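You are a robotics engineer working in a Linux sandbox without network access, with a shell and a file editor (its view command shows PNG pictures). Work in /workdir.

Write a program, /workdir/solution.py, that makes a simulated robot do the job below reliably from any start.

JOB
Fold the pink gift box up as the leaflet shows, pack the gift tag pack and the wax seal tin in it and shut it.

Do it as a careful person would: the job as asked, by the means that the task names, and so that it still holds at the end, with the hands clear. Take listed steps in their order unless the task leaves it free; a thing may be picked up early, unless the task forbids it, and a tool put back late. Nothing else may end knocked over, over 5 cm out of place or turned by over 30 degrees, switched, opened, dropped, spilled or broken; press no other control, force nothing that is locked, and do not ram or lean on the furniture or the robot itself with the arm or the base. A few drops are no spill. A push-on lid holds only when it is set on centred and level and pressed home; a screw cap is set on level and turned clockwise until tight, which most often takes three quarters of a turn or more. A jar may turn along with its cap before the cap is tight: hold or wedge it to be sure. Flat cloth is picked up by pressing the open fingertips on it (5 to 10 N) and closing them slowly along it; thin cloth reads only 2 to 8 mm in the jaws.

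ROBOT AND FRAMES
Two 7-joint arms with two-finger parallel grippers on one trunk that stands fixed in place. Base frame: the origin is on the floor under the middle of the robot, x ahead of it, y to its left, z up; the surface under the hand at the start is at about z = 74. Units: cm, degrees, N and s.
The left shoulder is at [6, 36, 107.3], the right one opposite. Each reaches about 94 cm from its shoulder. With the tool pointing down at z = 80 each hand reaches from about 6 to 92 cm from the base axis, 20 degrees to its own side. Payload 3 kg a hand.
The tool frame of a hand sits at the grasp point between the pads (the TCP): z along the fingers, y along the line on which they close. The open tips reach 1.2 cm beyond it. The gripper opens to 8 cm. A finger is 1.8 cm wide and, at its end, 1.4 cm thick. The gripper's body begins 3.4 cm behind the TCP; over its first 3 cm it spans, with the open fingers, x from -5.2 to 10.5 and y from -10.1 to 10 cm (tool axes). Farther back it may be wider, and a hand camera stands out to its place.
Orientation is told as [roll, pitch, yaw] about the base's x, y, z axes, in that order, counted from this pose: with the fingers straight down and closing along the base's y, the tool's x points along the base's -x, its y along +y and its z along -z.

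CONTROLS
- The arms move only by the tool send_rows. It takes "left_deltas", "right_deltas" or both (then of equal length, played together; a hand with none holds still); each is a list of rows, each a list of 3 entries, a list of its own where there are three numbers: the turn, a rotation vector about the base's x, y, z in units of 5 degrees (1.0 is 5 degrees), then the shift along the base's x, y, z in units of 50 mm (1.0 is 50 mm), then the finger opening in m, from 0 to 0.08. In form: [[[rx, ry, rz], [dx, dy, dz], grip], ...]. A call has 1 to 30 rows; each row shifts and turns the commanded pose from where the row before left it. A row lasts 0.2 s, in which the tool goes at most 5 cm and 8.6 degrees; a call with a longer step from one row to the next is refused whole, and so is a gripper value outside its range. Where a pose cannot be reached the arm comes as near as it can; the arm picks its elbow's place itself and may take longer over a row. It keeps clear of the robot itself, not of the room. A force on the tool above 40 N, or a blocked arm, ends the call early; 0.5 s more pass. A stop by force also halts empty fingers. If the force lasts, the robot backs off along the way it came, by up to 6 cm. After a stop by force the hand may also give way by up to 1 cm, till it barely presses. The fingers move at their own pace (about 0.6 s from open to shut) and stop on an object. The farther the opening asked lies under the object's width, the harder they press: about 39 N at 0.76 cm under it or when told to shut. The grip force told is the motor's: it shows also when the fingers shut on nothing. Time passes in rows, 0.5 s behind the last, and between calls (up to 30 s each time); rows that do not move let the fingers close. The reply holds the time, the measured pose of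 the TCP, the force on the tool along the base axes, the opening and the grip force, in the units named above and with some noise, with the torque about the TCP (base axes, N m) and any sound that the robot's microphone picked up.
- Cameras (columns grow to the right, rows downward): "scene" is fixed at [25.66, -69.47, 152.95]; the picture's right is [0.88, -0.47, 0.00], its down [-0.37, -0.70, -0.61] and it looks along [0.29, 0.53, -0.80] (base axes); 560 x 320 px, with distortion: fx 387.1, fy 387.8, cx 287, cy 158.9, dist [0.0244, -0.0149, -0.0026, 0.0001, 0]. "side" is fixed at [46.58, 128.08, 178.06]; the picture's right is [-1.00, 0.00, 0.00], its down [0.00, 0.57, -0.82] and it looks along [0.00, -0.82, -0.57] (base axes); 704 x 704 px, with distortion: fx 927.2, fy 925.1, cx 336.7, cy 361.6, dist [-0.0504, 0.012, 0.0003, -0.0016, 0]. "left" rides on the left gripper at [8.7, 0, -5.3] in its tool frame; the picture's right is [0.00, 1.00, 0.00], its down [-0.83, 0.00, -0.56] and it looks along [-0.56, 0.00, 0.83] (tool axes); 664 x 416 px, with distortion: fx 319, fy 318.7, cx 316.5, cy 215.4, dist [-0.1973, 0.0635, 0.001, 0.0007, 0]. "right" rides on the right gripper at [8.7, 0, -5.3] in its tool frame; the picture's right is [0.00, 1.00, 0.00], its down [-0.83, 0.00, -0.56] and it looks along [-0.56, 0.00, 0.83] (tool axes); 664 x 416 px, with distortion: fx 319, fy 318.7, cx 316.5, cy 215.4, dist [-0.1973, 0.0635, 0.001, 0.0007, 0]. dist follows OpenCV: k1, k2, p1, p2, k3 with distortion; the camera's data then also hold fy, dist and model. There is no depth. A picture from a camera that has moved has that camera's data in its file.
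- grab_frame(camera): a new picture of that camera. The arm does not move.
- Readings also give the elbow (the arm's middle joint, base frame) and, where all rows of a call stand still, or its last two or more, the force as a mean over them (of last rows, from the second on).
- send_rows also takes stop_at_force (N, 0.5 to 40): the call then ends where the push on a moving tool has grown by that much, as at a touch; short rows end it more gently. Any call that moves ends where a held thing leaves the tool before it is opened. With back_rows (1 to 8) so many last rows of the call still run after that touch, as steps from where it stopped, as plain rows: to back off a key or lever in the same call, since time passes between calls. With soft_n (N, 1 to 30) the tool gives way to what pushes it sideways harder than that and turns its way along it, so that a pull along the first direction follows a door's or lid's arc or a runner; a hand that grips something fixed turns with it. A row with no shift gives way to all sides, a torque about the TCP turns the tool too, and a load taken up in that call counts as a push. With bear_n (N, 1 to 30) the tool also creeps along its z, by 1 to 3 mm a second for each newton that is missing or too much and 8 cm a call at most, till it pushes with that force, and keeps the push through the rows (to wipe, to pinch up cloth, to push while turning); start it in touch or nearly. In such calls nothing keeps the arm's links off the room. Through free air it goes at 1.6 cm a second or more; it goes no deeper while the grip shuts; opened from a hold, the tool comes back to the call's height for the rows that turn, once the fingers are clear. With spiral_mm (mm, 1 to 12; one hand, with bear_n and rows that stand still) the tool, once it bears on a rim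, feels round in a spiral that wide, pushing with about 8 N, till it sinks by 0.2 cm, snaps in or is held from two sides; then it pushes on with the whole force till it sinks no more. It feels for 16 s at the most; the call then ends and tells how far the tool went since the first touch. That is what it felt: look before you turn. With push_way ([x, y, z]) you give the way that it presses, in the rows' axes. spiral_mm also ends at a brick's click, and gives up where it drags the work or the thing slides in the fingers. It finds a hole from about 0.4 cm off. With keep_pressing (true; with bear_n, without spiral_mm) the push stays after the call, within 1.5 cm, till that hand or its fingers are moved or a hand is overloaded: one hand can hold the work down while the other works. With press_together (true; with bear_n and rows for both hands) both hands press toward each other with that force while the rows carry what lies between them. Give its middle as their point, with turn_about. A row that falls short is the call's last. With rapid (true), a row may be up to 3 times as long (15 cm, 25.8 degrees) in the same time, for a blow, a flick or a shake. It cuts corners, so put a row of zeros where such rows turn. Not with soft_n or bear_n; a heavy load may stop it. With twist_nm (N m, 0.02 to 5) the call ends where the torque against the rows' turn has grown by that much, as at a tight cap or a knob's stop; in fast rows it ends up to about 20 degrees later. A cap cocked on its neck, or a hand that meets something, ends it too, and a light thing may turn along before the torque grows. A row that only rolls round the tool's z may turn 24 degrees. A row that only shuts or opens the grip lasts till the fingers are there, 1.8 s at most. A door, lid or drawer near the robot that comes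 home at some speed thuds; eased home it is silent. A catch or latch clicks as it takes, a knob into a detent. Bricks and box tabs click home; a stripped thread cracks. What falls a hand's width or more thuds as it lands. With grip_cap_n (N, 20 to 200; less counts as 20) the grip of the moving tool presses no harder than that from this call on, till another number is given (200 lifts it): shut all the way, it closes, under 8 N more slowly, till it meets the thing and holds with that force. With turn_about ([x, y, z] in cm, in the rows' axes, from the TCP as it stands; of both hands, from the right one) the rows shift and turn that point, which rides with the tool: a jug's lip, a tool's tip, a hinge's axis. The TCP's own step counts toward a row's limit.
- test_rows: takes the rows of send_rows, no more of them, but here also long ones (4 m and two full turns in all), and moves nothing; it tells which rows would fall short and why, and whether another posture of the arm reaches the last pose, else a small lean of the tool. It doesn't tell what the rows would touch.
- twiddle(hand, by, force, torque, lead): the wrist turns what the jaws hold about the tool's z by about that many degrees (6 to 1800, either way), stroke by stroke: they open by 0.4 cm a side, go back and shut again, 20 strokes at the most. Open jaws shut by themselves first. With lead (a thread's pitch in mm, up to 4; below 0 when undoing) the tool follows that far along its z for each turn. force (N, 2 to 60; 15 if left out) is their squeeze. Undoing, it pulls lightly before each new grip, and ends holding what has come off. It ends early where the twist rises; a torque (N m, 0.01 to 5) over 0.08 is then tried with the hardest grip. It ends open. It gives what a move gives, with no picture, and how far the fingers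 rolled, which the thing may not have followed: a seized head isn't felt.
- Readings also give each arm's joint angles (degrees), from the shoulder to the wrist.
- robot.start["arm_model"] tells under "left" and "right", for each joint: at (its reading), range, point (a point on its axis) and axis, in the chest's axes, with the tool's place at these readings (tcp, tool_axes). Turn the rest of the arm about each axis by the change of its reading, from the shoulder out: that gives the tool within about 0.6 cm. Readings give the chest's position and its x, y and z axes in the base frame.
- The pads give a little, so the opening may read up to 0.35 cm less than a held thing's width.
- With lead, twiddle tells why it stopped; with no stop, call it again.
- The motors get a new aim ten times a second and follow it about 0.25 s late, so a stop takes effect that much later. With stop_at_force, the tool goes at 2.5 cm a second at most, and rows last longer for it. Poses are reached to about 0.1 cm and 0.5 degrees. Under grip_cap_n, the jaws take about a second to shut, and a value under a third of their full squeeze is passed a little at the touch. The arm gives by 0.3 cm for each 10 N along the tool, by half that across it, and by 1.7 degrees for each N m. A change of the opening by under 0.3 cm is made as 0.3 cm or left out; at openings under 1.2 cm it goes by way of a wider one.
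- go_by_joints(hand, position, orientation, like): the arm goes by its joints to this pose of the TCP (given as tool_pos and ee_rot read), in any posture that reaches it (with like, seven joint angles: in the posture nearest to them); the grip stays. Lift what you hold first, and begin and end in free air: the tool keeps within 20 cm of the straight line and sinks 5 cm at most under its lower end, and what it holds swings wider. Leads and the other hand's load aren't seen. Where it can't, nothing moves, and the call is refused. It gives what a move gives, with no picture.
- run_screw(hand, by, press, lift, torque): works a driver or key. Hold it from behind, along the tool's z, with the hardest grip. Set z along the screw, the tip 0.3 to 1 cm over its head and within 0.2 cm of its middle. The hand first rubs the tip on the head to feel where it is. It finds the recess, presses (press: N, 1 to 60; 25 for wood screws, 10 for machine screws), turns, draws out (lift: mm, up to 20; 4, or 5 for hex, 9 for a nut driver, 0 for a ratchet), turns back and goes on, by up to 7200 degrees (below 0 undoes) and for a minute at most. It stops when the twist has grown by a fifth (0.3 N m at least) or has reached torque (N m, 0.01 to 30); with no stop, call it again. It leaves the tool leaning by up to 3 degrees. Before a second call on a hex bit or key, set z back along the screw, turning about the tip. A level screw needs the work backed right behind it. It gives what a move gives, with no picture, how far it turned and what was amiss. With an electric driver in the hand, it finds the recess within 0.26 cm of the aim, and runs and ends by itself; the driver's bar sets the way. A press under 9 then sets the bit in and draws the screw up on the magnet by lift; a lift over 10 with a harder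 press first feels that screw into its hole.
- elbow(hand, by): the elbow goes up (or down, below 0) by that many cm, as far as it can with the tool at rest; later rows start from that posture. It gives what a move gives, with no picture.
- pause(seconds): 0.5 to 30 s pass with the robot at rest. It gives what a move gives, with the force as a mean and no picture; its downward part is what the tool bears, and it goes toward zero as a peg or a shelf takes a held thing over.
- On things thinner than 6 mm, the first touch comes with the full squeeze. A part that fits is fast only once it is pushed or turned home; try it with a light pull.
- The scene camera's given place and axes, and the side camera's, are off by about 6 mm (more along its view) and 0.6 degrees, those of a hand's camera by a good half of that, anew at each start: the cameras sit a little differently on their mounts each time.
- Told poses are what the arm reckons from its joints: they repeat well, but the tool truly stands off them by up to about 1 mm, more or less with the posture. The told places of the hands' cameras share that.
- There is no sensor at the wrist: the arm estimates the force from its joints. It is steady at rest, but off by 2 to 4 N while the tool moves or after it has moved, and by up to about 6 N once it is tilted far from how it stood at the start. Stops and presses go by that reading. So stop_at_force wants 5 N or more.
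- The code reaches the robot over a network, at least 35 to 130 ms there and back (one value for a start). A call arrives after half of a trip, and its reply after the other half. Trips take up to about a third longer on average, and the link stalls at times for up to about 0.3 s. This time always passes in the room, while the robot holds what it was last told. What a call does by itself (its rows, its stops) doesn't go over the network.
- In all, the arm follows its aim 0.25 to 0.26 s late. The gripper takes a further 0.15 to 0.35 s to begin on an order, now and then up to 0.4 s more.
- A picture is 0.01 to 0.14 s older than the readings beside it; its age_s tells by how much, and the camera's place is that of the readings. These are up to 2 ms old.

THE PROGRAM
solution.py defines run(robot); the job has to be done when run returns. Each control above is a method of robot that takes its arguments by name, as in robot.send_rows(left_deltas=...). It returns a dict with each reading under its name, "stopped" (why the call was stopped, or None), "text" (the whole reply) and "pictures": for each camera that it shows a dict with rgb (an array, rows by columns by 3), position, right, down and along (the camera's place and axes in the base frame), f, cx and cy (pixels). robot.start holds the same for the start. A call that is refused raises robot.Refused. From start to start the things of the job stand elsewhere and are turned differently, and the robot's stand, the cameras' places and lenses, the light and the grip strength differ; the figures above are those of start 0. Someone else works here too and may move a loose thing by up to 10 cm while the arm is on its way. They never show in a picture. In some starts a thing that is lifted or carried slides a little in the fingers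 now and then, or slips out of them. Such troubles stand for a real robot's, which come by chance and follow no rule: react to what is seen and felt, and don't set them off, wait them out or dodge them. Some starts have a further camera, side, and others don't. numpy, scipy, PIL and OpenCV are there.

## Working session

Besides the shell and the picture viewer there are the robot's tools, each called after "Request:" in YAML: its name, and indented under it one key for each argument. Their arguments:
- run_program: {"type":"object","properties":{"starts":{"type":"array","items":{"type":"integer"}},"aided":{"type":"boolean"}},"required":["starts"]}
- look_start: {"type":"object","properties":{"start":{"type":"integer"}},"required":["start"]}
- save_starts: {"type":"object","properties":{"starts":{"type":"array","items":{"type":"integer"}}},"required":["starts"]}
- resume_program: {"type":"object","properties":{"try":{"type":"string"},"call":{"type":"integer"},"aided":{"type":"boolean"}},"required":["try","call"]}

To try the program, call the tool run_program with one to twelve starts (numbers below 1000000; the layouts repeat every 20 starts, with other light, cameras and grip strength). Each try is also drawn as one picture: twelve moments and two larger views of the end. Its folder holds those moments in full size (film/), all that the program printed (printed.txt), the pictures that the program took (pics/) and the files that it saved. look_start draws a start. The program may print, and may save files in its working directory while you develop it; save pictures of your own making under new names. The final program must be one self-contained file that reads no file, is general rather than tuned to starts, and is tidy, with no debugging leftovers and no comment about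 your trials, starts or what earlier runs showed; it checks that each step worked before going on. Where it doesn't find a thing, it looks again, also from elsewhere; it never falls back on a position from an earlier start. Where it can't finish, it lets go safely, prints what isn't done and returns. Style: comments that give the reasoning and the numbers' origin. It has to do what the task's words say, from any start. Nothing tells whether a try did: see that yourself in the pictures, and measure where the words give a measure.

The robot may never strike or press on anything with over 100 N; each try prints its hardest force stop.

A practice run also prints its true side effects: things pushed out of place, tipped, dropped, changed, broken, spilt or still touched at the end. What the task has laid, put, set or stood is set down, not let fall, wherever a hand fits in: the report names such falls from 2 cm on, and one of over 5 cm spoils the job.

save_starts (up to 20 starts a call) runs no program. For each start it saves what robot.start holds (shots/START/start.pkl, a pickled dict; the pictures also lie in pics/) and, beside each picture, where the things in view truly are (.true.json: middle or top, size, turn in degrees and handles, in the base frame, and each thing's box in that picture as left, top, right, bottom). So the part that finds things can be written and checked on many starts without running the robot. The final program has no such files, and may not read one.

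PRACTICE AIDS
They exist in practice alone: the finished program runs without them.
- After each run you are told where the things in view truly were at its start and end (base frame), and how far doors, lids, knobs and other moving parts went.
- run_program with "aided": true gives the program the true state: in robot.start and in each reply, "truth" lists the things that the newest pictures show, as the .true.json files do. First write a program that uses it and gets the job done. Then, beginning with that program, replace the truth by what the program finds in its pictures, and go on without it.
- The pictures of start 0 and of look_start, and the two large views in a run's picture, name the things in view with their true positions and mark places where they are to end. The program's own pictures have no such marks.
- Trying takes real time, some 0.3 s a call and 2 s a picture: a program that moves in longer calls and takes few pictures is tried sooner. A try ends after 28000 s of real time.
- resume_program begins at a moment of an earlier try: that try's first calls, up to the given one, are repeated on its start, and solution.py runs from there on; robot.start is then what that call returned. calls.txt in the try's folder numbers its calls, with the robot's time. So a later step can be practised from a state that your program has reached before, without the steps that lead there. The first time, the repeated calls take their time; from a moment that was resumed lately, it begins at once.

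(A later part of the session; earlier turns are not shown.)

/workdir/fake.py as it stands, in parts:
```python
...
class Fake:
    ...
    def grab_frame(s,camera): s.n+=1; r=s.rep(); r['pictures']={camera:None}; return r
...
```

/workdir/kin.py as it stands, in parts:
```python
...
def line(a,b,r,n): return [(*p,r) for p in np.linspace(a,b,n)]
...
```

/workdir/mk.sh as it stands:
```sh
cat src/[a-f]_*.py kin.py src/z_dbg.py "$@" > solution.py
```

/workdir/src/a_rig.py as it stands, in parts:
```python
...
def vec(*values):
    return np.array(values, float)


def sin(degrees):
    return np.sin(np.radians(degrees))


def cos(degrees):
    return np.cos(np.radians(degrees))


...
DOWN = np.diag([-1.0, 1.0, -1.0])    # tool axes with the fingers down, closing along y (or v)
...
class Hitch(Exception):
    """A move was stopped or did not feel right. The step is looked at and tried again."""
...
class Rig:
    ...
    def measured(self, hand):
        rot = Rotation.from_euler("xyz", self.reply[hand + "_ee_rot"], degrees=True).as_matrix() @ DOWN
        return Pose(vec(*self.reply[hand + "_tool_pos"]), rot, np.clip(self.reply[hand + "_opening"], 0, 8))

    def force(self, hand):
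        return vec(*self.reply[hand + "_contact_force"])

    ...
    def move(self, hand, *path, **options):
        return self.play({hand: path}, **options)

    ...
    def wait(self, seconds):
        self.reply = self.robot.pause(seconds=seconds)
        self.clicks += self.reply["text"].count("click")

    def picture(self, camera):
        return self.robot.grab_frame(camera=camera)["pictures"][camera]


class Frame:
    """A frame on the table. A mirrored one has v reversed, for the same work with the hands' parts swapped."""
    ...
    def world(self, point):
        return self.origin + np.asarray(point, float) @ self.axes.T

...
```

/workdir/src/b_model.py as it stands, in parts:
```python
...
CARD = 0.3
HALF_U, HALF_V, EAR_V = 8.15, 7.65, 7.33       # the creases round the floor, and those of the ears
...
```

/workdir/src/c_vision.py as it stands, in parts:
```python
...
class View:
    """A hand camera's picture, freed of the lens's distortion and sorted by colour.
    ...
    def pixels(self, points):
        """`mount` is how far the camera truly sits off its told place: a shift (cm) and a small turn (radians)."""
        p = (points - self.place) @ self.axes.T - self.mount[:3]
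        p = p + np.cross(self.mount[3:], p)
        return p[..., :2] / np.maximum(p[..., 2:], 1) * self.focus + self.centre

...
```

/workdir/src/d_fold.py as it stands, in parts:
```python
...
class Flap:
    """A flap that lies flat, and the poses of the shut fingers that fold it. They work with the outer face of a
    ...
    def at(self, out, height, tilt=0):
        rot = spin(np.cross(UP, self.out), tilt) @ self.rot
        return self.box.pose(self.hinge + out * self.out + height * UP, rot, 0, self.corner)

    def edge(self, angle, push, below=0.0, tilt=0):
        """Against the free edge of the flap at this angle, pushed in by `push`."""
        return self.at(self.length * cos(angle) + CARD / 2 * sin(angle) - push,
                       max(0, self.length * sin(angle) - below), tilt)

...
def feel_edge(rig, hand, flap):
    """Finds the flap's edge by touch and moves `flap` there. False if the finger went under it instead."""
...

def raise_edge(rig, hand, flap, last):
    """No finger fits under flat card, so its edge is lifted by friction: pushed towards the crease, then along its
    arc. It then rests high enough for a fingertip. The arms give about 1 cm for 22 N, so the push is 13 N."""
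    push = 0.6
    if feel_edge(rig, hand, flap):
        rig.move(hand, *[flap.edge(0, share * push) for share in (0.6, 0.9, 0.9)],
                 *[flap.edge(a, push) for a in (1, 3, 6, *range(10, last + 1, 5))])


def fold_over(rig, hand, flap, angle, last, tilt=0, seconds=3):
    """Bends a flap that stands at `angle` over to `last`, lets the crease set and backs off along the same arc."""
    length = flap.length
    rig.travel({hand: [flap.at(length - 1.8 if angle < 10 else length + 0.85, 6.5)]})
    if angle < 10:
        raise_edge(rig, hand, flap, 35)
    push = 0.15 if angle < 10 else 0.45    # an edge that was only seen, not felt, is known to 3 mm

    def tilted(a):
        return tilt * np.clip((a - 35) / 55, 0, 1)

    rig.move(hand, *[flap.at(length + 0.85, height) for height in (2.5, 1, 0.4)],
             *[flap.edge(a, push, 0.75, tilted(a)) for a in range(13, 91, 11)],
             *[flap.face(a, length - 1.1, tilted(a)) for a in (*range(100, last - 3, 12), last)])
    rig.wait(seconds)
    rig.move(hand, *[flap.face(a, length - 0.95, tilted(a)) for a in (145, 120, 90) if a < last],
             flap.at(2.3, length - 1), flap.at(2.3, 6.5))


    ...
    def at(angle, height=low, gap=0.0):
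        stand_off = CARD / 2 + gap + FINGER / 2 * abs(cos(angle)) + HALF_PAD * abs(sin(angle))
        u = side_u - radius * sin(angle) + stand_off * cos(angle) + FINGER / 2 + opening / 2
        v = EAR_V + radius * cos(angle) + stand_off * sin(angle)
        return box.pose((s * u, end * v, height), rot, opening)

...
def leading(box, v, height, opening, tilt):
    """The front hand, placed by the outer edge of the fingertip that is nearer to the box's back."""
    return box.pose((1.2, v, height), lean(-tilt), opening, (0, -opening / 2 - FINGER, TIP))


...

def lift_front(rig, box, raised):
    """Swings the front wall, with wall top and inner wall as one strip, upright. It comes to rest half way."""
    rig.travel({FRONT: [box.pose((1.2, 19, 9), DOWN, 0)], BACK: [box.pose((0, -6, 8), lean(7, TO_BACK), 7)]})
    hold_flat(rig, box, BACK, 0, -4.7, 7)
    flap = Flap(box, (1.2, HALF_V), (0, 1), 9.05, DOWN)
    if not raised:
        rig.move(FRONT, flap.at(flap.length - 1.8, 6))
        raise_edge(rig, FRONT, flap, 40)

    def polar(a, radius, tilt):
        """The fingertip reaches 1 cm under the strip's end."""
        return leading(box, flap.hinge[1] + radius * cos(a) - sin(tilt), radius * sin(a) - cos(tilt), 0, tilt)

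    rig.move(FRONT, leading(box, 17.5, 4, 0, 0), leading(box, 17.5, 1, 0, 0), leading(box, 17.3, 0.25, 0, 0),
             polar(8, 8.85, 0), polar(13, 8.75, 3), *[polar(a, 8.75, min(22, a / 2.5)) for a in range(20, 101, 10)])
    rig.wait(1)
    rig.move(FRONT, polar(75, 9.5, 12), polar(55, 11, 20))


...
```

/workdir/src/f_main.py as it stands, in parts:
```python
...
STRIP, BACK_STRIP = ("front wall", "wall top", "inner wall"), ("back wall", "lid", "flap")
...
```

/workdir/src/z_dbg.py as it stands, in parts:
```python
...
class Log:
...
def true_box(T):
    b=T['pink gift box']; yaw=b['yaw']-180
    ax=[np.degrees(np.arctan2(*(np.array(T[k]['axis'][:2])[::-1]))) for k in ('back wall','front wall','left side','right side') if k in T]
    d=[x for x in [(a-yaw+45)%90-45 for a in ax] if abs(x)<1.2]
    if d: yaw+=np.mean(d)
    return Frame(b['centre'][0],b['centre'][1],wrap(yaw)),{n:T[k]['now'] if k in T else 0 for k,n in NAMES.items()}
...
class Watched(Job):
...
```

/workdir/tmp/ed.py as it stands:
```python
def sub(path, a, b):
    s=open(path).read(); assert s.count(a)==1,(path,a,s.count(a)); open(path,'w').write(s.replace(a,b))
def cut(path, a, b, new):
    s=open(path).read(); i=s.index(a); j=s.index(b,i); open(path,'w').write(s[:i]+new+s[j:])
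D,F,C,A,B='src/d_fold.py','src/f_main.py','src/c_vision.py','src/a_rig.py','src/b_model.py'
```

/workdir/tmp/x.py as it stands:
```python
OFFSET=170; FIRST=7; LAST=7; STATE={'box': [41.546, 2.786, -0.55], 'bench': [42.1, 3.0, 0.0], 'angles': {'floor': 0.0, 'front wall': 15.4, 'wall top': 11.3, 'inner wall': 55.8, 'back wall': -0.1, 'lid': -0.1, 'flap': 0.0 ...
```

```bash
cd /workdir && python - <<'E'
exec(open('tmp/ed.py').read())
cut(D,'def raise_edge','def fold_over','''def raise_edge(rig, hand, flap, last):
    """No finger fits under flat card, so its edge is lifted by friction: pushed towards the crease, then along its
    arc. It then rests high enough for a fingertip. The arms give about 1 cm for 22 N, so the push is 13 N. The
    fingertip first goes down on the table, for the pad to cover the whole edge. False if there was no edge."""
    push = 0.6
    if not feel_edge(rig, hand, flap):
        return False
    rig.move(hand, *[flap.at(flap.length - share * push, -0.15) for share in (-0.1, -0.1, 0.6, 0.9, 0.9)],
             *[flap.edge(a, push) for a in (0, 1, 3, 6, *range(10, last + 1, 5))])
    return True


''')
sub(D,'''    if not raised:
        rig.move(FRONT, flap.at(flap.length - 1.8, 6))
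        raise_edge(rig, FRONT, flap, 40)
''','''    rig.move(FRONT, flap.at(flap.length - 1.8, 6))
    if not raised and raise_edge(rig, FRONT, flap, 40):
        # Bare table has to show where the strip's end lay. Left flat, it would meet the finger head on and buckle.
        view = View(rig.picture(FRONT), rig.measured(FRONT), np.zeros(6))
        if view.at(view.pink, box.world([(u, 15.7, CARD) for u in range(-5, 1)])).mean() > 0.5:
            raise Hitch("the edge slipped off the finger")
''')
E
cat > tmp/lift.py <<'E'
def run(robot):
    R=Log(robot); job=Watched(R); rig=job.rig
    R.grab_frame(camera='left'); R.grab_frame(camera='right'); R.grab_frame(camera='scene')
    box,a=true_box(R.T); rig.told[FRONT]=rig.told[FRONT]._replace(grip=0)
    flap = Flap(box, (1.2, HALF_V), (0, 1), 9.05, DOWN)
    d=(rig.told[FRONT].pos - flap.edge(0, 0).pos)@box.axes; flap.hinge=flap.hinge+vec(0,d[1]+0.08,LOW); print('hinge',flap.hinge,rig.force(FRONT))
    def tr(tag):
        f=rig.force(FRONT); R.grab_frame(camera='left'); a=true_box(R.T)[1]; print(tag,*[round(a[n]) for n in STRIP],'F',round(f[1]),round(f[2]),end=' | ')
    push=0.6
    rig.move(FRONT, *[flap.at(flap.length - share * push, -0.15) for share in (-0.1, -0.1, 0.6, 0.9, 0.9)], *[flap.edge(a, push) for a in (0, 1, 3, 6, *range(10, 41, 5))])
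    view = View(rig.picture(FRONT), rig.measured(FRONT), np.zeros(6)); P=box.world([(u, 15.7, CARD) for u in range(-5, 1)])
    print('pink',view.at(view.pink,P),view.at(view.seen,P),view.pixels(P)[[0,-1]]-view.BORDER)
    tr('raised')
    flap.hinge[1]+=ERR
    def polar(a, radius, tilt): return leading(box, flap.hinge[1] + radius * cos(a) - sin(tilt), radius * sin(a) - cos(tilt), 0, tilt)
    rig.move(FRONT, leading(box, 17.5, 4, 0, 0), leading(box, 17.5, 1, 0, 0), leading(box, 17.3, 0.25, 0, 0)); tr('rest')
    for part in PATH: rig.move(FRONT,*[polar(*p) for p in part]); tr(part[-1][0])
    rig.wait(1); rig.move(FRONT, polar(75, 9.5, 12), polar(55, 11, 20)); rig.wait(2); tr('end')
OLD=[(8,8.85,0),(13,8.75,3)]+[(a,8.75,min(22,a/2.5)) for a in range(20,101,10)]
NEW=[(8,8.85,0),(13,8.8,10),(20,8.9,18),(30,9.05,22),(40,9.1,22),(50,9,22)]+[(a,8.85,22) for a in (60,72,84,96)]
def parts(P): return [P[:4],P[4:5],P[5:7],P[7:]]
LOW=0.135
E
echo 'ERR=-0.25; PATH=parts(OLD)' > tmp/x.py; sh mk.sh tmp/lift.py tmp/x.py
```

```text
(no output)
```

Request:
resume_program:
  try: "096_start232"
  call: 151
  aided: true

```text
start 232: the program ran to its end; ended at 279 s after 20 calls; force stops 0; side effects: gift box is still touched; picture: runs/107_start232/film.png
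truly, at the start (base frame, cm): pink gift box middle [42.8, -27.9, 74.1], turned 164.0 degrees; gift tag pack middle [33.7, 8.2, 74.8], turned 85.0 degrees; pink gift box inside top [42.8, -28.1, 74.3], turned 164.0 degrees; wax seal tin middle [46.7, 4.0, 74.8], turned -109.0 degrees; iron type holder middle [64.0, -1.0, 75.0], turned -90.0 degrees; pink gift box back wall middle [40.2, -37.4, 74.1], turned to -0.0 degrees (shut 90.0, open 0.0); pink gift box left back ear middle [50.1, -40.1, 74.1], turned to 0.0 degrees (shut 90.0, open 0.0); pink gift box lid middle [37.7, -46.4, 74.1], turned to 0.0 degrees (shut 90.0, open 0.0); pink gift box left lid wing middle [46.6, -49.1, 74.1], turned to 0.0 degrees (shut 90.0, open 0.0); pink gift box left side middle [52.8, -30.7, 74.1], turned to 0.0 degrees (shut 90.0, open 0.0); pink gift box right back ear middle [30.3, -34.6, 74.1], turned to 0.0 degrees (shut 90.0, open 0.0); pink gift box inner wall middle [46.8, -13.7, 74.1], turned to 0.0 degrees (shut 90.0, open 0.0); pink gift box right lid wing middle [28.6, -44.1, 74.1], turned to 0.0 degrees (shut 90.0, open 0.0); pink gift box lid flap middle [35.3, -54.9, 74.1], turned to 0.0 degrees (shut 90.0, open 0.0); pink gift box wall top middle [46.2, -16.1, 74.1], turned to -0.0 degrees (shut 90.0, open 0.0); pink gift box right side middle [32.9, -25.1, 74.1], turned to 0.0 degrees (shut 90.0, open 0.0)
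truly, at the end (base frame, cm): pink gift box middle [42.3, 2.9, 74.1], turned 179.0 degrees; gift tag pack middle [41.6, 41.0, 74.8], turned 90.0 degrees; pink gift box inside top [42.3, 2.7, 74.3], turned 179.0 degrees; wax seal tin middle [53.9, 38.9, 74.8], turned -106.0 degrees; pink gift box inner wall middle [42.4, 15.0, 79.6], turned to 1.4 degrees (shut 90.0, open 0.0); pink gift box back wall middle [42.1, -6.9, 74.1], turned to 0.2 degrees (shut 90.0, open 0.0); pink gift box wall top middle [42.4, 13.7, 77.6], turned to 8.3 degrees (shut 90.0, open 0.0); pink gift box front wall middle [42.4, 12.0, 75.7], turned to 47.1 degrees (shut 90.0, open 0.0); pink gift box left side middle [50.6, 2.8, 76.3], turned to 85.5 degrees (shut 90.0, open 0.0); pink gift box right side middle [34.0, 3.0, 76.3], turned to 86.1 degrees (shut 90.0, open 0.0); pink gift box left back ear middle [51.2, -6.9, 76.2], turned to -17.3 degrees (shut 90.0, open 0.0); pink gift box right back ear middle [33.0, -6.6, 76.2], turned to -18.9 degrees (shut 90.0, open 0.0); pink gift box left front ear middle [48.0, 10.2, 76.5], turned to 88.0 degrees (shut 90.0, open 0.0); pink gift box right front ear middle [36.8, 10.4, 76.5], turned to 87.7 degrees (shut 90.0, open 0.0); pink gift box lid middle [42.0, -16.2, 74.2], turned to -0.2 degrees (shut 90.0, open 0.0); pink gift box left lid wing middle [51.3, -16.6, 74.2], turned to 0.0 degrees (shut 90.0, open 0.0)
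truly, parts that move: pink gift box back wall turns from 90 (shut) to 0 (open) degrees: -0 at the start, -0 to 0.3 on the way, 0.2 at the end; pink gift box left back ear turns from 90 (shut) to 0 (open) degrees: 0 at the start, -17.3 to 0 on the way, -17.3 at the end; pink gift box lid turns from 90 (shut) to 0 (open) degrees: 0 at the start, -0.2 to 0 on the way, -0.2 at the end; pink gift box left lid wing turns from 90 (shut) to 0 (open) degrees: 0 at the start, 0 to 0 on the way, 0 at the end; pink gift box left side turns from 90 (shut) to 0 (open) degrees: 0 at the start, 0 to 85.7 on the way, 85.5 at the end; pink gift box right back ear turns from 90 (shut) to 0 (open) degrees: 0 at the start, -18.9 to 0 on the way, -18.9 at the end; pink gift box inner wall turns from 90 (shut) to 0 (open) degrees: 0 at the start, -0.6 to 13.1 on the way, 1.4 at the end; pink gift box right lid wing turns from 90 (shut) to 0 (open) degrees: 0 at the start, 0 to 0 on the way, 0 at the end
hinge [1.2  7.8  0.14] [ 0.9  3.2 -0.7]
pink [0. 0. 0. 0. 0. 0.] [1. 1. 1. 1. 1. 1.] [[319.02  80.43]
 [319.33 198.6 ]]
raised 27 18 13 F 6 1 | rest 6 3 -1 F -1 1 | 30 17 16 10 F 10 1 | 40 26 18 12 F 8 1 | 60 52 14 8 F 4 1 | 100 91 22 12 F 7 -2 | end 47 8 1 F -1 -1 |
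```

```bash
cd /workdir && cat > tmp/x.py <<'E'
def run(robot):
    R=Log(robot); job=Watched(R); rig=job.rig; box=Frame(42.3,2.9,-0.6)
    view = View(rig.picture(FRONT), rig.measured(FRONT), np.zeros(6)); P=box.world([(u, 15.7, CARD) for u in range(-5, 1)])
    print('pink',view.at(view.pink,P),view.at(view.seen,P),view.pixels(P)[[0,-1]]-view.BORDER)
E
sh mk.sh tmp/x.py
```

```text
(no output)
```

Request:
resume_program:
  try: "096_start232"
  call: 152

```text
start 232: the program ran to its end; ended at 266 s after 1 calls; force stops 0; side effects: gift box is still touched; picture: runs/108_start232/film.png
truly, at the start (base frame, cm): pink gift box middle [42.8, -27.9, 74.1], turned 164.0 degrees; gift tag pack middle [33.7, 8.2, 74.8], turned 85.0 degrees; pink gift box inside top [42.8, -28.1, 74.3], turned 164.0 degrees; wax seal tin middle [46.7, 4.0, 74.8], turned -109.0 degrees; iron type holder middle [64.0, -1.0, 75.0], turned -90.0 degrees; pink gift box back wall middle [40.2, -37.4, 74.1], turned to -0.0 degrees (shut 90.0, open 0.0); pink gift box left back ear middle [50.1, -40.1, 74.1], turned to 0.0 degrees (shut 90.0, open 0.0); pink gift box lid middle [37.7, -46.4, 74.1], turned to 0.0 degrees (shut 90.0, open 0.0); pink gift box left lid wing middle [46.6, -49.1, 74.1], turned to 0.0 degrees (shut 90.0, open 0.0); pink gift box left side middle [52.8, -30.7, 74.1], turned to 0.0 degrees (shut 90.0, open 0.0); pink gift box right back ear middle [30.3, -34.6, 74.1], turned to 0.0 degrees (shut 90.0, open 0.0); pink gift box inner wall middle [46.8, -13.7, 74.1], turned to 0.0 degrees (shut 90.0, open 0.0); pink gift box right lid wing middle [28.6, -44.1, 74.1], turned to 0.0 degrees (shut 90.0, open 0.0); pink gift box lid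 flap middle [35.3, -54.9, 74.1], turned to 0.0 degrees (shut 90.0, open 0.0); pink gift box wall top middle [46.2, -16.1, 74.1], turned to -0.0 degrees (shut 90.0, open 0.0); pink gift box right side middle [32.9, -25.1, 74.1], turned to 0.0 degrees (shut 90.0, open 0.0)
truly, at the end (base frame, cm): pink gift box middle [42.3, 2.9, 74.1], turned 179.0 degrees; gift tag pack middle [41.6, 41.0, 74.8], turned 90.0 degrees; pink gift box inside top [42.3, 2.7, 74.3], turned 179.0 degrees; wax seal tin middle [53.9, 38.9, 74.8], turned -106.0 degrees; pink gift box back wall middle [42.1, -6.9, 74.1], turned to 0.2 degrees (shut 90.0, open 0.0); pink gift box inner wall middle [42.4, 17.7, 74.4], turned to 1.2 degrees (shut 90.0, open 0.0); pink gift box wall top middle [42.4, 15.2, 74.2], turned to 1.1 degrees (shut 90.0, open 0.0); pink gift box front wall middle [42.4, 12.7, 74.2], turned to 1.0 degrees (shut 90.0, open 0.0); pink gift box left side middle [50.6, 2.8, 76.3], turned to 85.7 degrees (shut 90.0, open 0.0); pink gift box right side middle [34.0, 3.0, 76.3], turned to 86.3 degrees (shut 90.0, open 0.0); pink gift box left back ear middle [51.2, -6.9, 76.2], turned to -17.3 degrees (shut 90.0, open 0.0); pink gift box right back ear middle [33.1, -6.6, 76.2], turned to -18.9 degrees (shut 90.0, open 0.0); pink gift box left front ear middle [48.0, 10.2, 76.5], turned to 87.9 degrees (shut 90.0, open 0.0); pink gift box right front ear middle [36.8, 10.4, 76.5], turned to 87.6 degrees (shut 90.0, open 0.0); pink gift box lid middle [42.0, -16.2, 74.2], turned to -0.1 degrees (shut 90.0, open 0.0); pink gift box left lid wing middle [51.3, -16.6, 74.2], turned to 0.0 degrees (shut 90.0, open 0.0)
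truly, parts that move: pink gift box back wall turns from 90 (shut) to 0 (open) degrees: -0 at the start, -0 to 0.2 on the way, 0.2 at the end; pink gift box left back ear turns from 90 (shut) to 0 (open) degrees: 0 at the start, -17.3 to 0 on the way, -17.3 at the end; pink gift box lid turns from 90 (shut) to 0 (open) degrees: 0 at the start, -0.1 to 0 on the way, -0.1 at the end; pink gift box left lid wing turns from 90 (shut) to 0 (open) degrees: 0 at the start, 0 to 0 on the way, 0 at the end; pink gift box left side turns from 90 (shut) to 0 (open) degrees: 0 at the start, 0 to 85.7 on the way, 85.7 at the end; pink gift box right back ear turns from 90 (shut) to 0 (open) degrees: 0 at the start, -18.9 to 0 on the way, -18.9 at the end; pink gift box inner wall turns from 90 (shut) to 0 (open) degrees: 0 at the start, 0 to 1.2 on the way, 1.2 at the end; pink gift box right lid wing turns from 90 (shut) to 0 (open) degrees: 0 at the start, 0 to 0 on the way, 0 at the end
pink [1. 1. 1. 1. 1. 1.] [1. 1. 1. 1. 1. 1.] [[321.23  79.64]
 [321.17 198.16]]
```

```bash
cd /workdir && ls runs/107_start232/pics runs/108_start232/pics | tr '\n' ' '; python - <<'E'
from PIL import Image, ImageDraw
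import glob
a=sorted(glob.glob('/workdir/runs/107_start232/pics/*_left.png')); b=sorted(glob.glob('/workdir/runs/108_start232/pics/*_left.png'))
print(a,b)
ims=[Image.open(a[2]).convert('RGB'),Image.open(b[-1]).convert('RGB')]
o=Image.new('RGB',(1328,416))
for i,m in enumerate(ims):
    d=ImageDraw.Draw(m); d.line([(319,80),(319,198)],fill=(0,255,0)); o.paste(m,(664*i,0))
o.save('/workdir/tmp/o.png')
E
```

```text
runs/107_start232/pics: 188_left.json 188_left.png 189_right.json 189_right.png 190_scene.json 190_scene.png 192_left.json 192_left.png 193_left.json 193_left.png 195_left.json 195_left.png 197_left.json 197_left.png 199_left.json 199_left.png 201_left.json 201_left.png 203_left.json 203_left.png 208_left.json 208_left.png  runs/108_start232/pics: 189_left.json 189_left.png ['/workdir/runs/107_start232/pics/188_left.png', '/workdir/runs/107_start232/pics/192_left.png', '/workdir/runs/107_start232/pics/193_left.png', '/workdir/runs/107_start232/pics/195_left.png', '/workdir/runs/107_start232/pics/197_left.png', '/workdir/runs/107_start232/pics/199_left.png', '/workdir/runs/107_start232/pics/201_left.png', '/workdir/runs/107_start232/pics/203_left.png', '/workdir/runs/107_start232/pics/208_left.png'] ['/workdir/runs/108_start232/pics/189_left.png']
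```

View /workdir/tmp/o.png

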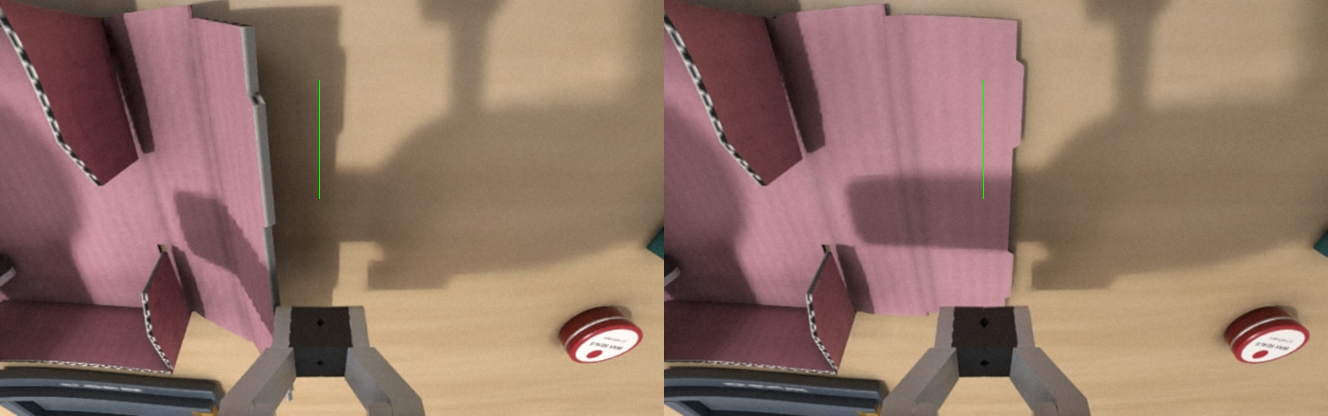

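```bash
cd /workdir && python - <<'E'
exec(open('tmp/ed.py').read())
sub(D,'''    rig.move(FRONT, flap.at(flap.length - 1.8, 6))
    if not raised and raise_edge(rig, FRONT, flap, 40):
        # Bare table has to show where the strip's end lay. Left flat, it would meet the finger head on and buckle.
        view = View(rig.picture(FRONT), rig.measured(FRONT), np.zeros(6))
        if view.at(view.pink, box.world([(u, 15.7, CARD) for u in range(-5, 1)])).mean() > 0.5:
            raise Hitch("the edge slipped off the finger")
''','''    if not raised:
        rig.move(FRONT, flap.at(flap.length - 1.8, 6))
        if raise_edge(rig, FRONT, flap, 40) and front_lies_flat(rig, box):
            raise Hitch("the edge slipped off the finger")    # met head on, the strip would buckle at the wall top
''')
sub(D,'''def lift_front(rig, box, raised):''','''def front_lies_flat(rig, box):
    """Whether the front hand sees card where the strip's last centimetre lay. That needs no fitted camera."""
    view = View(rig.picture(FRONT), rig.measured(FRONT), np.zeros(6))
    return view.at(view.pink, box.world([(u, 15.7, CARD) for u in range(-5, 1)])).mean() > 0.5


def lift_front(rig, box, raised):''')
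E
for r in runs/096_start2*; do echo "-- $r"; cut -c1-230 $r/printed.txt | head -5; done; grep -h . runs/088_start*/printed.txt runs/087_start*/printed.txt | cut -c1-150 | sort | uniq -c | sort -rn | head -30
```

```text
-- runs/096_start221
setting the gift tag pack aside: the jaws do not hold the gift tag pack across
The box is folded, packed and shut.
-- runs/096_start222
The box is folded, packed and shut.
-- runs/096_start224
locking the inner wall: stopped in row 3 (left hand): the force on the tool passed its limit at 40 N (the readings are from after the stop)
locking the inner wall: stopped in row 3 (left hand): the force on the tool passed its limit at 40 N (the readings are from after the stop)
The box is folded, packed and shut.
-- runs/096_start225
The box is folded, packed and shut.
-- runs/096_start227
The box is folded, packed and shut.
-- runs/096_start229
locking the inner wall: stopped in row 3 (right hand): the force on the tool passed its limit at 40 N (the readings are from after the stop)
locking the inner wall: stopped in row 3 (left hand): the force on the tool passed its limit at 40 N (the readings are from after the stop)
locking the inner wall: stopped in row 3 (left hand): the force on the tool passed its limit at 40 N (the readings are from after the stop)
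locking the inner wall: stopped in row 3 (left hand): the force on the tool passed its limit at 40 N (the readings are from after the stop) (hand on the other arm)
locking the inner wall: stopped in row 3 (right hand): the force on the tool passed its limit at 40 N (the readings are from after the stop)
-- runs/096_start232
setting the gift tag pack aside: stopped in row 7 (left hand): the held thing left the tool
setting the wax seal tin aside: the jaws do not hold the wax seal tin across
locking the inner wall: stopped in row 2 (left hand): the force on the tool passed its limit at 47 N (the readings are from after the stop)
locking the inner wall: stopped in row 1 (left hand): the force on the tool passed its limit at 52 N (the readings are from after the stop)
locking the inner wall: stopped in row 2 (left hand): the force on the tool passed its limit at 41 N (the readings are from after the stop)
-- runs/096_start233
The box is folded, packed and shut.
-- runs/096_start236
folding the front ears in: stopped in row 1 (left hand): the arm was blocked (arm near the robot's body)
packing the gift tag pack: stopped in row 6 (left hand): the held thing left the tool
The box is folded, packed and shut.
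-- runs/096_start238
The box is folded, packed and shut.
     19 The box is folded, packed and shut.
      4 locking the inner wall: stopped in row 2 (left hand): the force on the tool passed its limit at 40 N (the readings are from after the stop)
      3 locking the inner wall: stopped in row 2 (left hand): the force on the tool passed its limit at 42 N (the readings are from after the stop)
      1 setting the wax seal tin aside: the jaws do not hold the wax seal tin across
      1 setting the gift tag pack aside: the jaws do not hold the gift tag pack across
      1 packing the wax seal tin: stopped in row 6 (left hand): the held thing left the tool
      1 packing the wax seal tin: stopped in row 5 (left hand): the held thing left the tool
      1 locking the inner wall: stopped in row 2 (left hand): the force on the tool passed its limit at 43 N (the readings are from after the stop)
      1 locking the inner wall: stopped in row 2 (left hand): the force on the tool passed its limit at 41 N (the readings are from after the stop)
      1 folding the front ears in: stopped in row 1 (left hand): the arm was blocked (arm near the robot's body)
      1 folding the first side up: stopped in row 9 (left hand): the force on the tool passed its limit at 40 N (the readings are from after the stop)
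      1 Stopped at: locking the inner wall. Not done: lock inner wall, fold back ears, move box along, fold back wall, fold wings and flap, pack items, shut b
```

```bash
cd /workdir && grep -l "near the robot" runs/*/printed.txt; grep -l "first side up: stopped" runs/*/printed.txt;  grep -n "near the robot" runs/08*/joints.txt | cut -c1-100; sh mk.sh; echo 'LAST=7' > tmp/x.py; sh mk.sh tmp/x.py
```

```text
runs/061_start0/printed.txt
runs/082_start112/printed.txt
runs/088_start202/printed.txt
runs/096_start236/printed.txt
runs/097_start229/printed.txt
runs/087_start216/printed.txt
runs/082_start112/joints.txt:53:66 116.9 [-105.4, 69.1, 117.4, 143.1, -55.8, 88.3, -47.2] [-66.9, 5.
```

Request:
run_program:
  starts: [236,224]

```text
start 236: the program ran to its end; ended at 445 s after 247 calls; force stops 2, the hardest at 40 N; side effects: none; picture: runs/109_start236/film.png
truly, at the start (base frame, cm): pink gift box middle [48.4, -22.3, 74.1], turned -178.0 degrees; gift tag pack middle [39.9, 14.1, 74.8], turned 163.0 degrees; pink gift box inside top [48.4, -22.5, 74.3], turned -178.0 degrees; wax seal tin middle [51.6, 13.7, 74.8], turned -76.0 degrees; pink gift box back wall middle [48.7, -32.1, 74.1], turned to -0.0 degrees (shut 90.0, open 0.0); pink gift box right back ear middle [38.4, -32.3, 74.1], turned to 0.0 degrees (shut 90.0, open 0.0); pink gift box right side middle [38.1, -22.6, 74.1], turned to 0.0 degrees (shut 90.0, open 0.0); pink gift box lid middle [48.9, -41.4, 74.1], turned to 0.0 degrees (shut 90.0, open 0.0); pink gift box right lid wing middle [39.6, -42.0, 74.1], turned to 0.0 degrees (shut 90.0, open 0.0); pink gift box left back ear middle [58.9, -31.8, 74.1], turned to 0.0 degrees (shut 90.0, open 0.0); pink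 gift box left side middle [58.7, -22.0, 74.1], turned to 0.0 degrees (shut 90.0, open 0.0); pink gift box front wall middle [48.1, -12.5, 74.1], turned to -0.0 degrees (shut 90.0, open 0.0); iron type holder middle [64.0, 4.0, 75.0], turned -90.0 degrees; pink gift box right front ear middle [37.8, -12.5, 74.1], turned to -0.0 degrees (shut 90.0, open 0.0); pink gift box wall top middle [48.1, -10.0, 74.1], turned to -0.0 degrees (shut 90.0, open 0.0); pink gift box left lid wing middle [58.2, -41.5, 74.1], turned to 0.0 degrees (shut 90.0, open 0.0)
truly, at the end (base frame, cm): pink gift box middle [42.1, 3.0, 74.1], turned 180.0 degrees; gift tag pack middle [42.1, 41.1, 74.8], turned -90.0 degrees; pink gift box inside top [42.1, 2.8, 74.3], turned 180.0 degrees; wax seal tin middle [54.2, 38.9, 74.8], turned -75.0 degrees; pink gift box wall top middle [42.1, 10.3, 78.5], turned to 79.4 degrees (shut 90.0, open 0.0); pink gift box inner wall middle [42.1, 10.0, 76.5], turned to 99.5 degrees (shut 90.0, open 0.0); pink gift box front wall middle [42.1, 10.7, 76.3], turned to 89.4 degrees (shut 90.0, open 0.0); pink gift box left front ear middle [47.6, 10.3, 76.4], turned to 89.5 degrees (shut 90.0, open 0.0); pink gift box right front ear middle [36.6, 10.4, 76.4], turned to 89.5 degrees (shut 90.0, open 0.0); pink gift box lid flap middle [41.8, -25.0, 74.2], turned to -0.0 degrees (shut 90.0, open 0.0); pink gift box left side middle [50.3, 2.9, 76.3], turned to 88.6 degrees (shut 90.0, open 0.0); pink gift box right side middle [33.9, 3.1, 76.3], turned to 88.6 degrees (shut 90.0, open 0.0); pink gift box lid middle [41.9, -16.1, 74.2], turned to -0.1 degrees (shut 90.0, open 0.0); pink gift box right lid wing middle [32.6, -16.3, 74.2], turned to 0.1 degrees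 (shut 90.0, open 0.0); pink gift box left lid wing middle [51.2, -16.5, 74.2], turned to 0.0 degrees (shut 90.0, open 0.0); pink gift box left back ear middle [50.8, -6.8, 76.3], turned to -15.1 degrees (shut 90.0, open 0.0)
truly, parts that move: pink gift box back wall turns from 90 (shut) to 0 (open) degrees: -0 at the start, -0.6 to 0.5 on the way, 0.5 at the end; pink gift box right back ear turns from 90 (shut) to 0 (open) degrees: 0 at the start, -55 to 0.2 on the way, -21 at the end; pink gift box right side turns from 90 (shut) to 0 (open) degrees: 0 at the start, -0.1 to 153.5 on the way, 88.6 at the end; pink gift box lid turns from 90 (shut) to 0 (open) degrees: 0 at the start, -0.3 to 0.1 on the way, -0.1 at the end; pink gift box right lid wing turns from 90 (shut) to 0 (open) degrees: 0 at the start, 0 to 0.1 on the way, 0.1 at the end; pink gift box left back ear turns from 90 (shut) to 0 (open) degrees: 0 at the start, -45.5 to 0.2 on the way, -15.1 at the end; pink gift box left side turns from 90 (shut) to 0 (open) degrees: 0 at the start, 0 to 150.9 on the way, 88.6 at the end; pink gift box front wall turns from 90 (shut) to 0 (open) degrees: -0 at the start, -0 to 90.8 on the way, 89.4 at the end
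== 0 clear_table
[14|24]C 48.3 -22.4 1.5 q1.00 
   mounts [ 0.02  0.29  0.33  0.13 -0.13  0.07] [ 0.28  0.06 -0.47  0.03 -0.14 -0.32]
   14 pack 39.9 14.0 72 s0.83 
   14 tin 51.5 13.4 0 s0.84 
   17 pack 39.9 14.2 72 s0.78 
setting the gift tag pack aside: the jaws do not hold the gift tag pack across
   28 pack 37.8 21.4 72 s0.73 
   31 pack 37.8 21.4 72 s0.77 
   40 pack 41.9 41.0 0 s0.84 
   43 tin 51.5 13.7 0 s0.91 
   52 tin 54.2 38.8 0 s0.91 
[56|82]S 48.3 -22.4 1.5 q1.00 
== 1 fold_first_side
[76|126]S 48.6 -22.5 2.1 q1.00 s-=-1 fe-=0 be-=-1
folding the first side up: stopped in row 8 (left hand): the force on the tool passed its limit at 40 N (the readings are from after the stop)
[94|161]S 49.0 -22.6 3.0 q1.00 s-=-1 fe-=-1 be-=-0
folding the first side up: stopped in row 8 (left hand): the force on the tool passed its limit at 40 N (the readings are from after the stop)
[112|195]S 49.3 -22.7 3.8 q1.00 s-=-1 fe-=0 be-=-0
[131|240]S 49.6 -22.8 4.5 q0.95 s-=89 fe-=5 be-=7
== 2 place_blank
[143|265]S 42.2 3.1 0.4 q0.93 
== 3 fold_second_side
[160|303] 42.2 3.1 -0.5 q0.93 s+=86 s-=84 fe+=-20 be+=-17
== 4 fold_front_ears
[188|348] 42.1 3.1 -0.4 q0.99 fe+=91 fe-=91
== 5 fold_front_wall
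[205|380] 42.1 3.0 -0.5 q0.98 FW=46 WT=5 IW=4
== 6 fold_inner_wall
[215|401] 42.1 2.8 -0.8 q0.96 FW=19 WT=10 IW=56
== 7 lock_inner_wall
   242 heard: click, click
[247|445] 42.1 2.9 -0.6 q0.99 FW=91 WT=79 IW=100
DONE 0.1086794016624487 0.09958507669286479

start 224: the program ran to its end; ended at 320 s after 180 calls; force stops 0; side effects: none; picture: runs/109_start224/film.png
truly, at the start (base frame, cm): pink gift box middle [47.8, -7.8, 74.1], turned -180.0 degrees; gift tag pack middle [37.2, 15.0, 74.8], turned -24.0 degrees; pink gift box inside top [47.8, -8.0, 74.3], turned -180.0 degrees; wax seal tin middle [51.5, 15.2, 74.8], turned -75.0 degrees; pink gift box left lid wing middle [57.2, -27.1, 74.1], turned to 0.0 degrees (shut 90.0, open 0.0); roller handle middle [69.0, -41.1, 76.5], turned -90.0 degrees; pink gift box left back ear middle [58.1, -17.5, 74.1], turned to 0.0 degrees (shut 90.0, open 0.0); pink gift box inner wall middle [47.7, 7.0, 74.1], turned to 0.0 degrees (shut 90.0, open 0.0); pink gift box lid middle [47.9, -26.9, 74.1], turned to 0.0 degrees (shut 90.0, open 0.0); pink gift box lid flap middle [48.0, -35.8, 74.1], turned to 0.0 degrees (shut 90.0, open 0.0); pink gift box wall top middle [47.7, 4.5, 74.1], turned to -0.0 degrees (shut 90.0, open 0.0); pink gift box back wall middle [47.8, -17.6, 74.1], turned to -0.0 degrees (shut 90.0, open 0.0); pink gift box front wall middle [47.7, 2.0, 74.1], turned to -0.0 degrees (shut 90.0, open 0.0); pink gift box right front ear middle [37.4, 2.2, 74.1], turned to -0.0 degrees (shut 90.0, open 0.0); pink gift box left front ear middle [58.0, 2.3, 74.1], turned to -0.0 degrees (shut 90.0, open 0.0); pink gift box left side middle [58.1, -7.7, 74.1], turned to 0.0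 degrees (shut 90.0, open 0.0)
truly, at the end (base frame, cm): pink gift box middle [45.8, 3.0, 74.1], turned -180.0 degrees; gift tag pack middle [41.6, 41.0, 74.8], turned 89.0 degrees; pink gift box inside top [45.8, 2.8, 74.3], turned -180.0 degrees; wax seal tin middle [54.3, 38.9, 74.8], turned -75.0 degrees; pink gift box wall top middle [45.7, 10.3, 78.5], turned to 78.7 degrees (shut 90.0, open 0.0); pink gift box inner wall middle [45.8, 10.0, 76.5], turned to 100.2 degrees (shut 90.0, open 0.0); pink gift box front wall middle [45.7, 10.7, 76.3], turned to 89.4 degrees (shut 90.0, open 0.0); pink gift box left front ear middle [51.2, 10.4, 76.3], turned to 89.5 degrees (shut 90.0, open 0.0); pink gift box right front ear middle [40.3, 10.3, 76.3], turned to 89.5 degrees (shut 90.0, open 0.0); pink gift box lid flap middle [46.0, -25.0, 74.2], turned to -0.0 degrees (shut 90.0, open 0.0); pink gift box left side middle [54.0, 3.0, 76.3], turned to 88.9 degrees (shut 90.0, open 0.0); pink gift box right side middle [37.6, 2.9, 76.3], turned to 88.9 degrees (shut 90.0, open 0.0); pink gift box lid middle [46.0, -16.1, 74.2], turned to -0.2 degrees (shut 90.0, open 0.0); pink gift box right lid wing middle [36.6, -16.5, 74.2], turned to 0.0 degrees (shut 90.0, open 0.0); pink gift box left lid wing middle [55.3, -16.4, 74.2], turned to 0.0 degrees (shut 90.0, open 0.0); pink gift box left back ear middle [54.9, -6.6, 76.3], turned to -18.8 degrees (shut 90.0, open 0.0)
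truly, parts that move: pink gift box left lid wing turns from 90 (shut) to 0 (open) degrees: 0 at the start, 0 to 0 on the way, 0 at the end; pink gift box left back ear turns from 90 (shut) to 0 (open) degrees: 0 at the start, -44.7 to 0.1 on the way, -18.8 at the end; pink gift box inner wall turns from 90 (shut) to 0 (open) degrees: 0 at the start, 0 to 129.8 on the way, 100.2 at the end; pink gift box lid turns from 90 (shut) to 0 (open) degrees: 0 at the start, -0.3 to 0.1 on the way, -0.2 at the end; pink gift box lid flap turns from 90 (shut) to 0 (open) degrees: 0 at the start, 0 to 0 on the way, -0 at the end; pink gift box wall top turns from 90 (shut) to 0 (open) degrees: -0 at the start, -0 to 80.7 on the way, 78.7 at the end; pink gift box back wall turns from 90 (shut) to 0 (open) degrees: -0 at the start, -0.7 to 0.4 on the way, 0.4 at the end; pink gift box front wall turns from 90 (shut) to 0 (open) degrees: -0 at the start, -0 to 90.8 on the way, 89.4 at the end
== 0 clear_table
[14|24]C 47.7 -7.6 0.7 q1.00 
   mounts [-0.18 -0.12  0.07 -0.02 -0.11  0.25] [ 0.03 -0.04 -0.53 -0.08 -0.1   0.44]
   14 pack 37.1 14.9 68 s0.80 
   14 tin 51.3 15.2 0 s0.82 
   17 pack 37.1 14.9 68 s0.79 
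   27 pack 41.6 41.2 0 s0.80 
   30 tin 51.3 15.4 0 s0.91 
   39 tin 54.2 39.1 0 s0.91 
[43|67]S 47.8 -7.6 0.6 q1.00 
== 1 fold_first_side
[62|107]S 47.9 -7.7 1.1 q0.94 s-=88 fe-=-12 be-=-24
== 2 place_blank
[74|131]S 46.0 3.1 0.2 q0.91 
== 3 fold_second_side
[91|170] 45.8 3.0 -0.5 q0.94 s+=86 s-=85 fe+=-19 be+=7
== 4 fold_front_ears
[117|214] 45.8 3.0 -0.4 q0.98 fe+=91 fe-=90
== 5 fold_front_wall
[135|250] 45.7 2.9 -0.5 q0.99 FW=46 WT=4 IW=4
== 6 fold_inner_wall
[145|269] 45.8 3.0 0.1 q0.95 FW=16 WT=16 IW=52
== 7 lock_inner_wall
   175 heard: click, click
[180|320] 45.7 3.1 0.6 q0.97 FW=90 WT=79 IW=100
DONE 0.058802872144600796 0.05877384407143541
```

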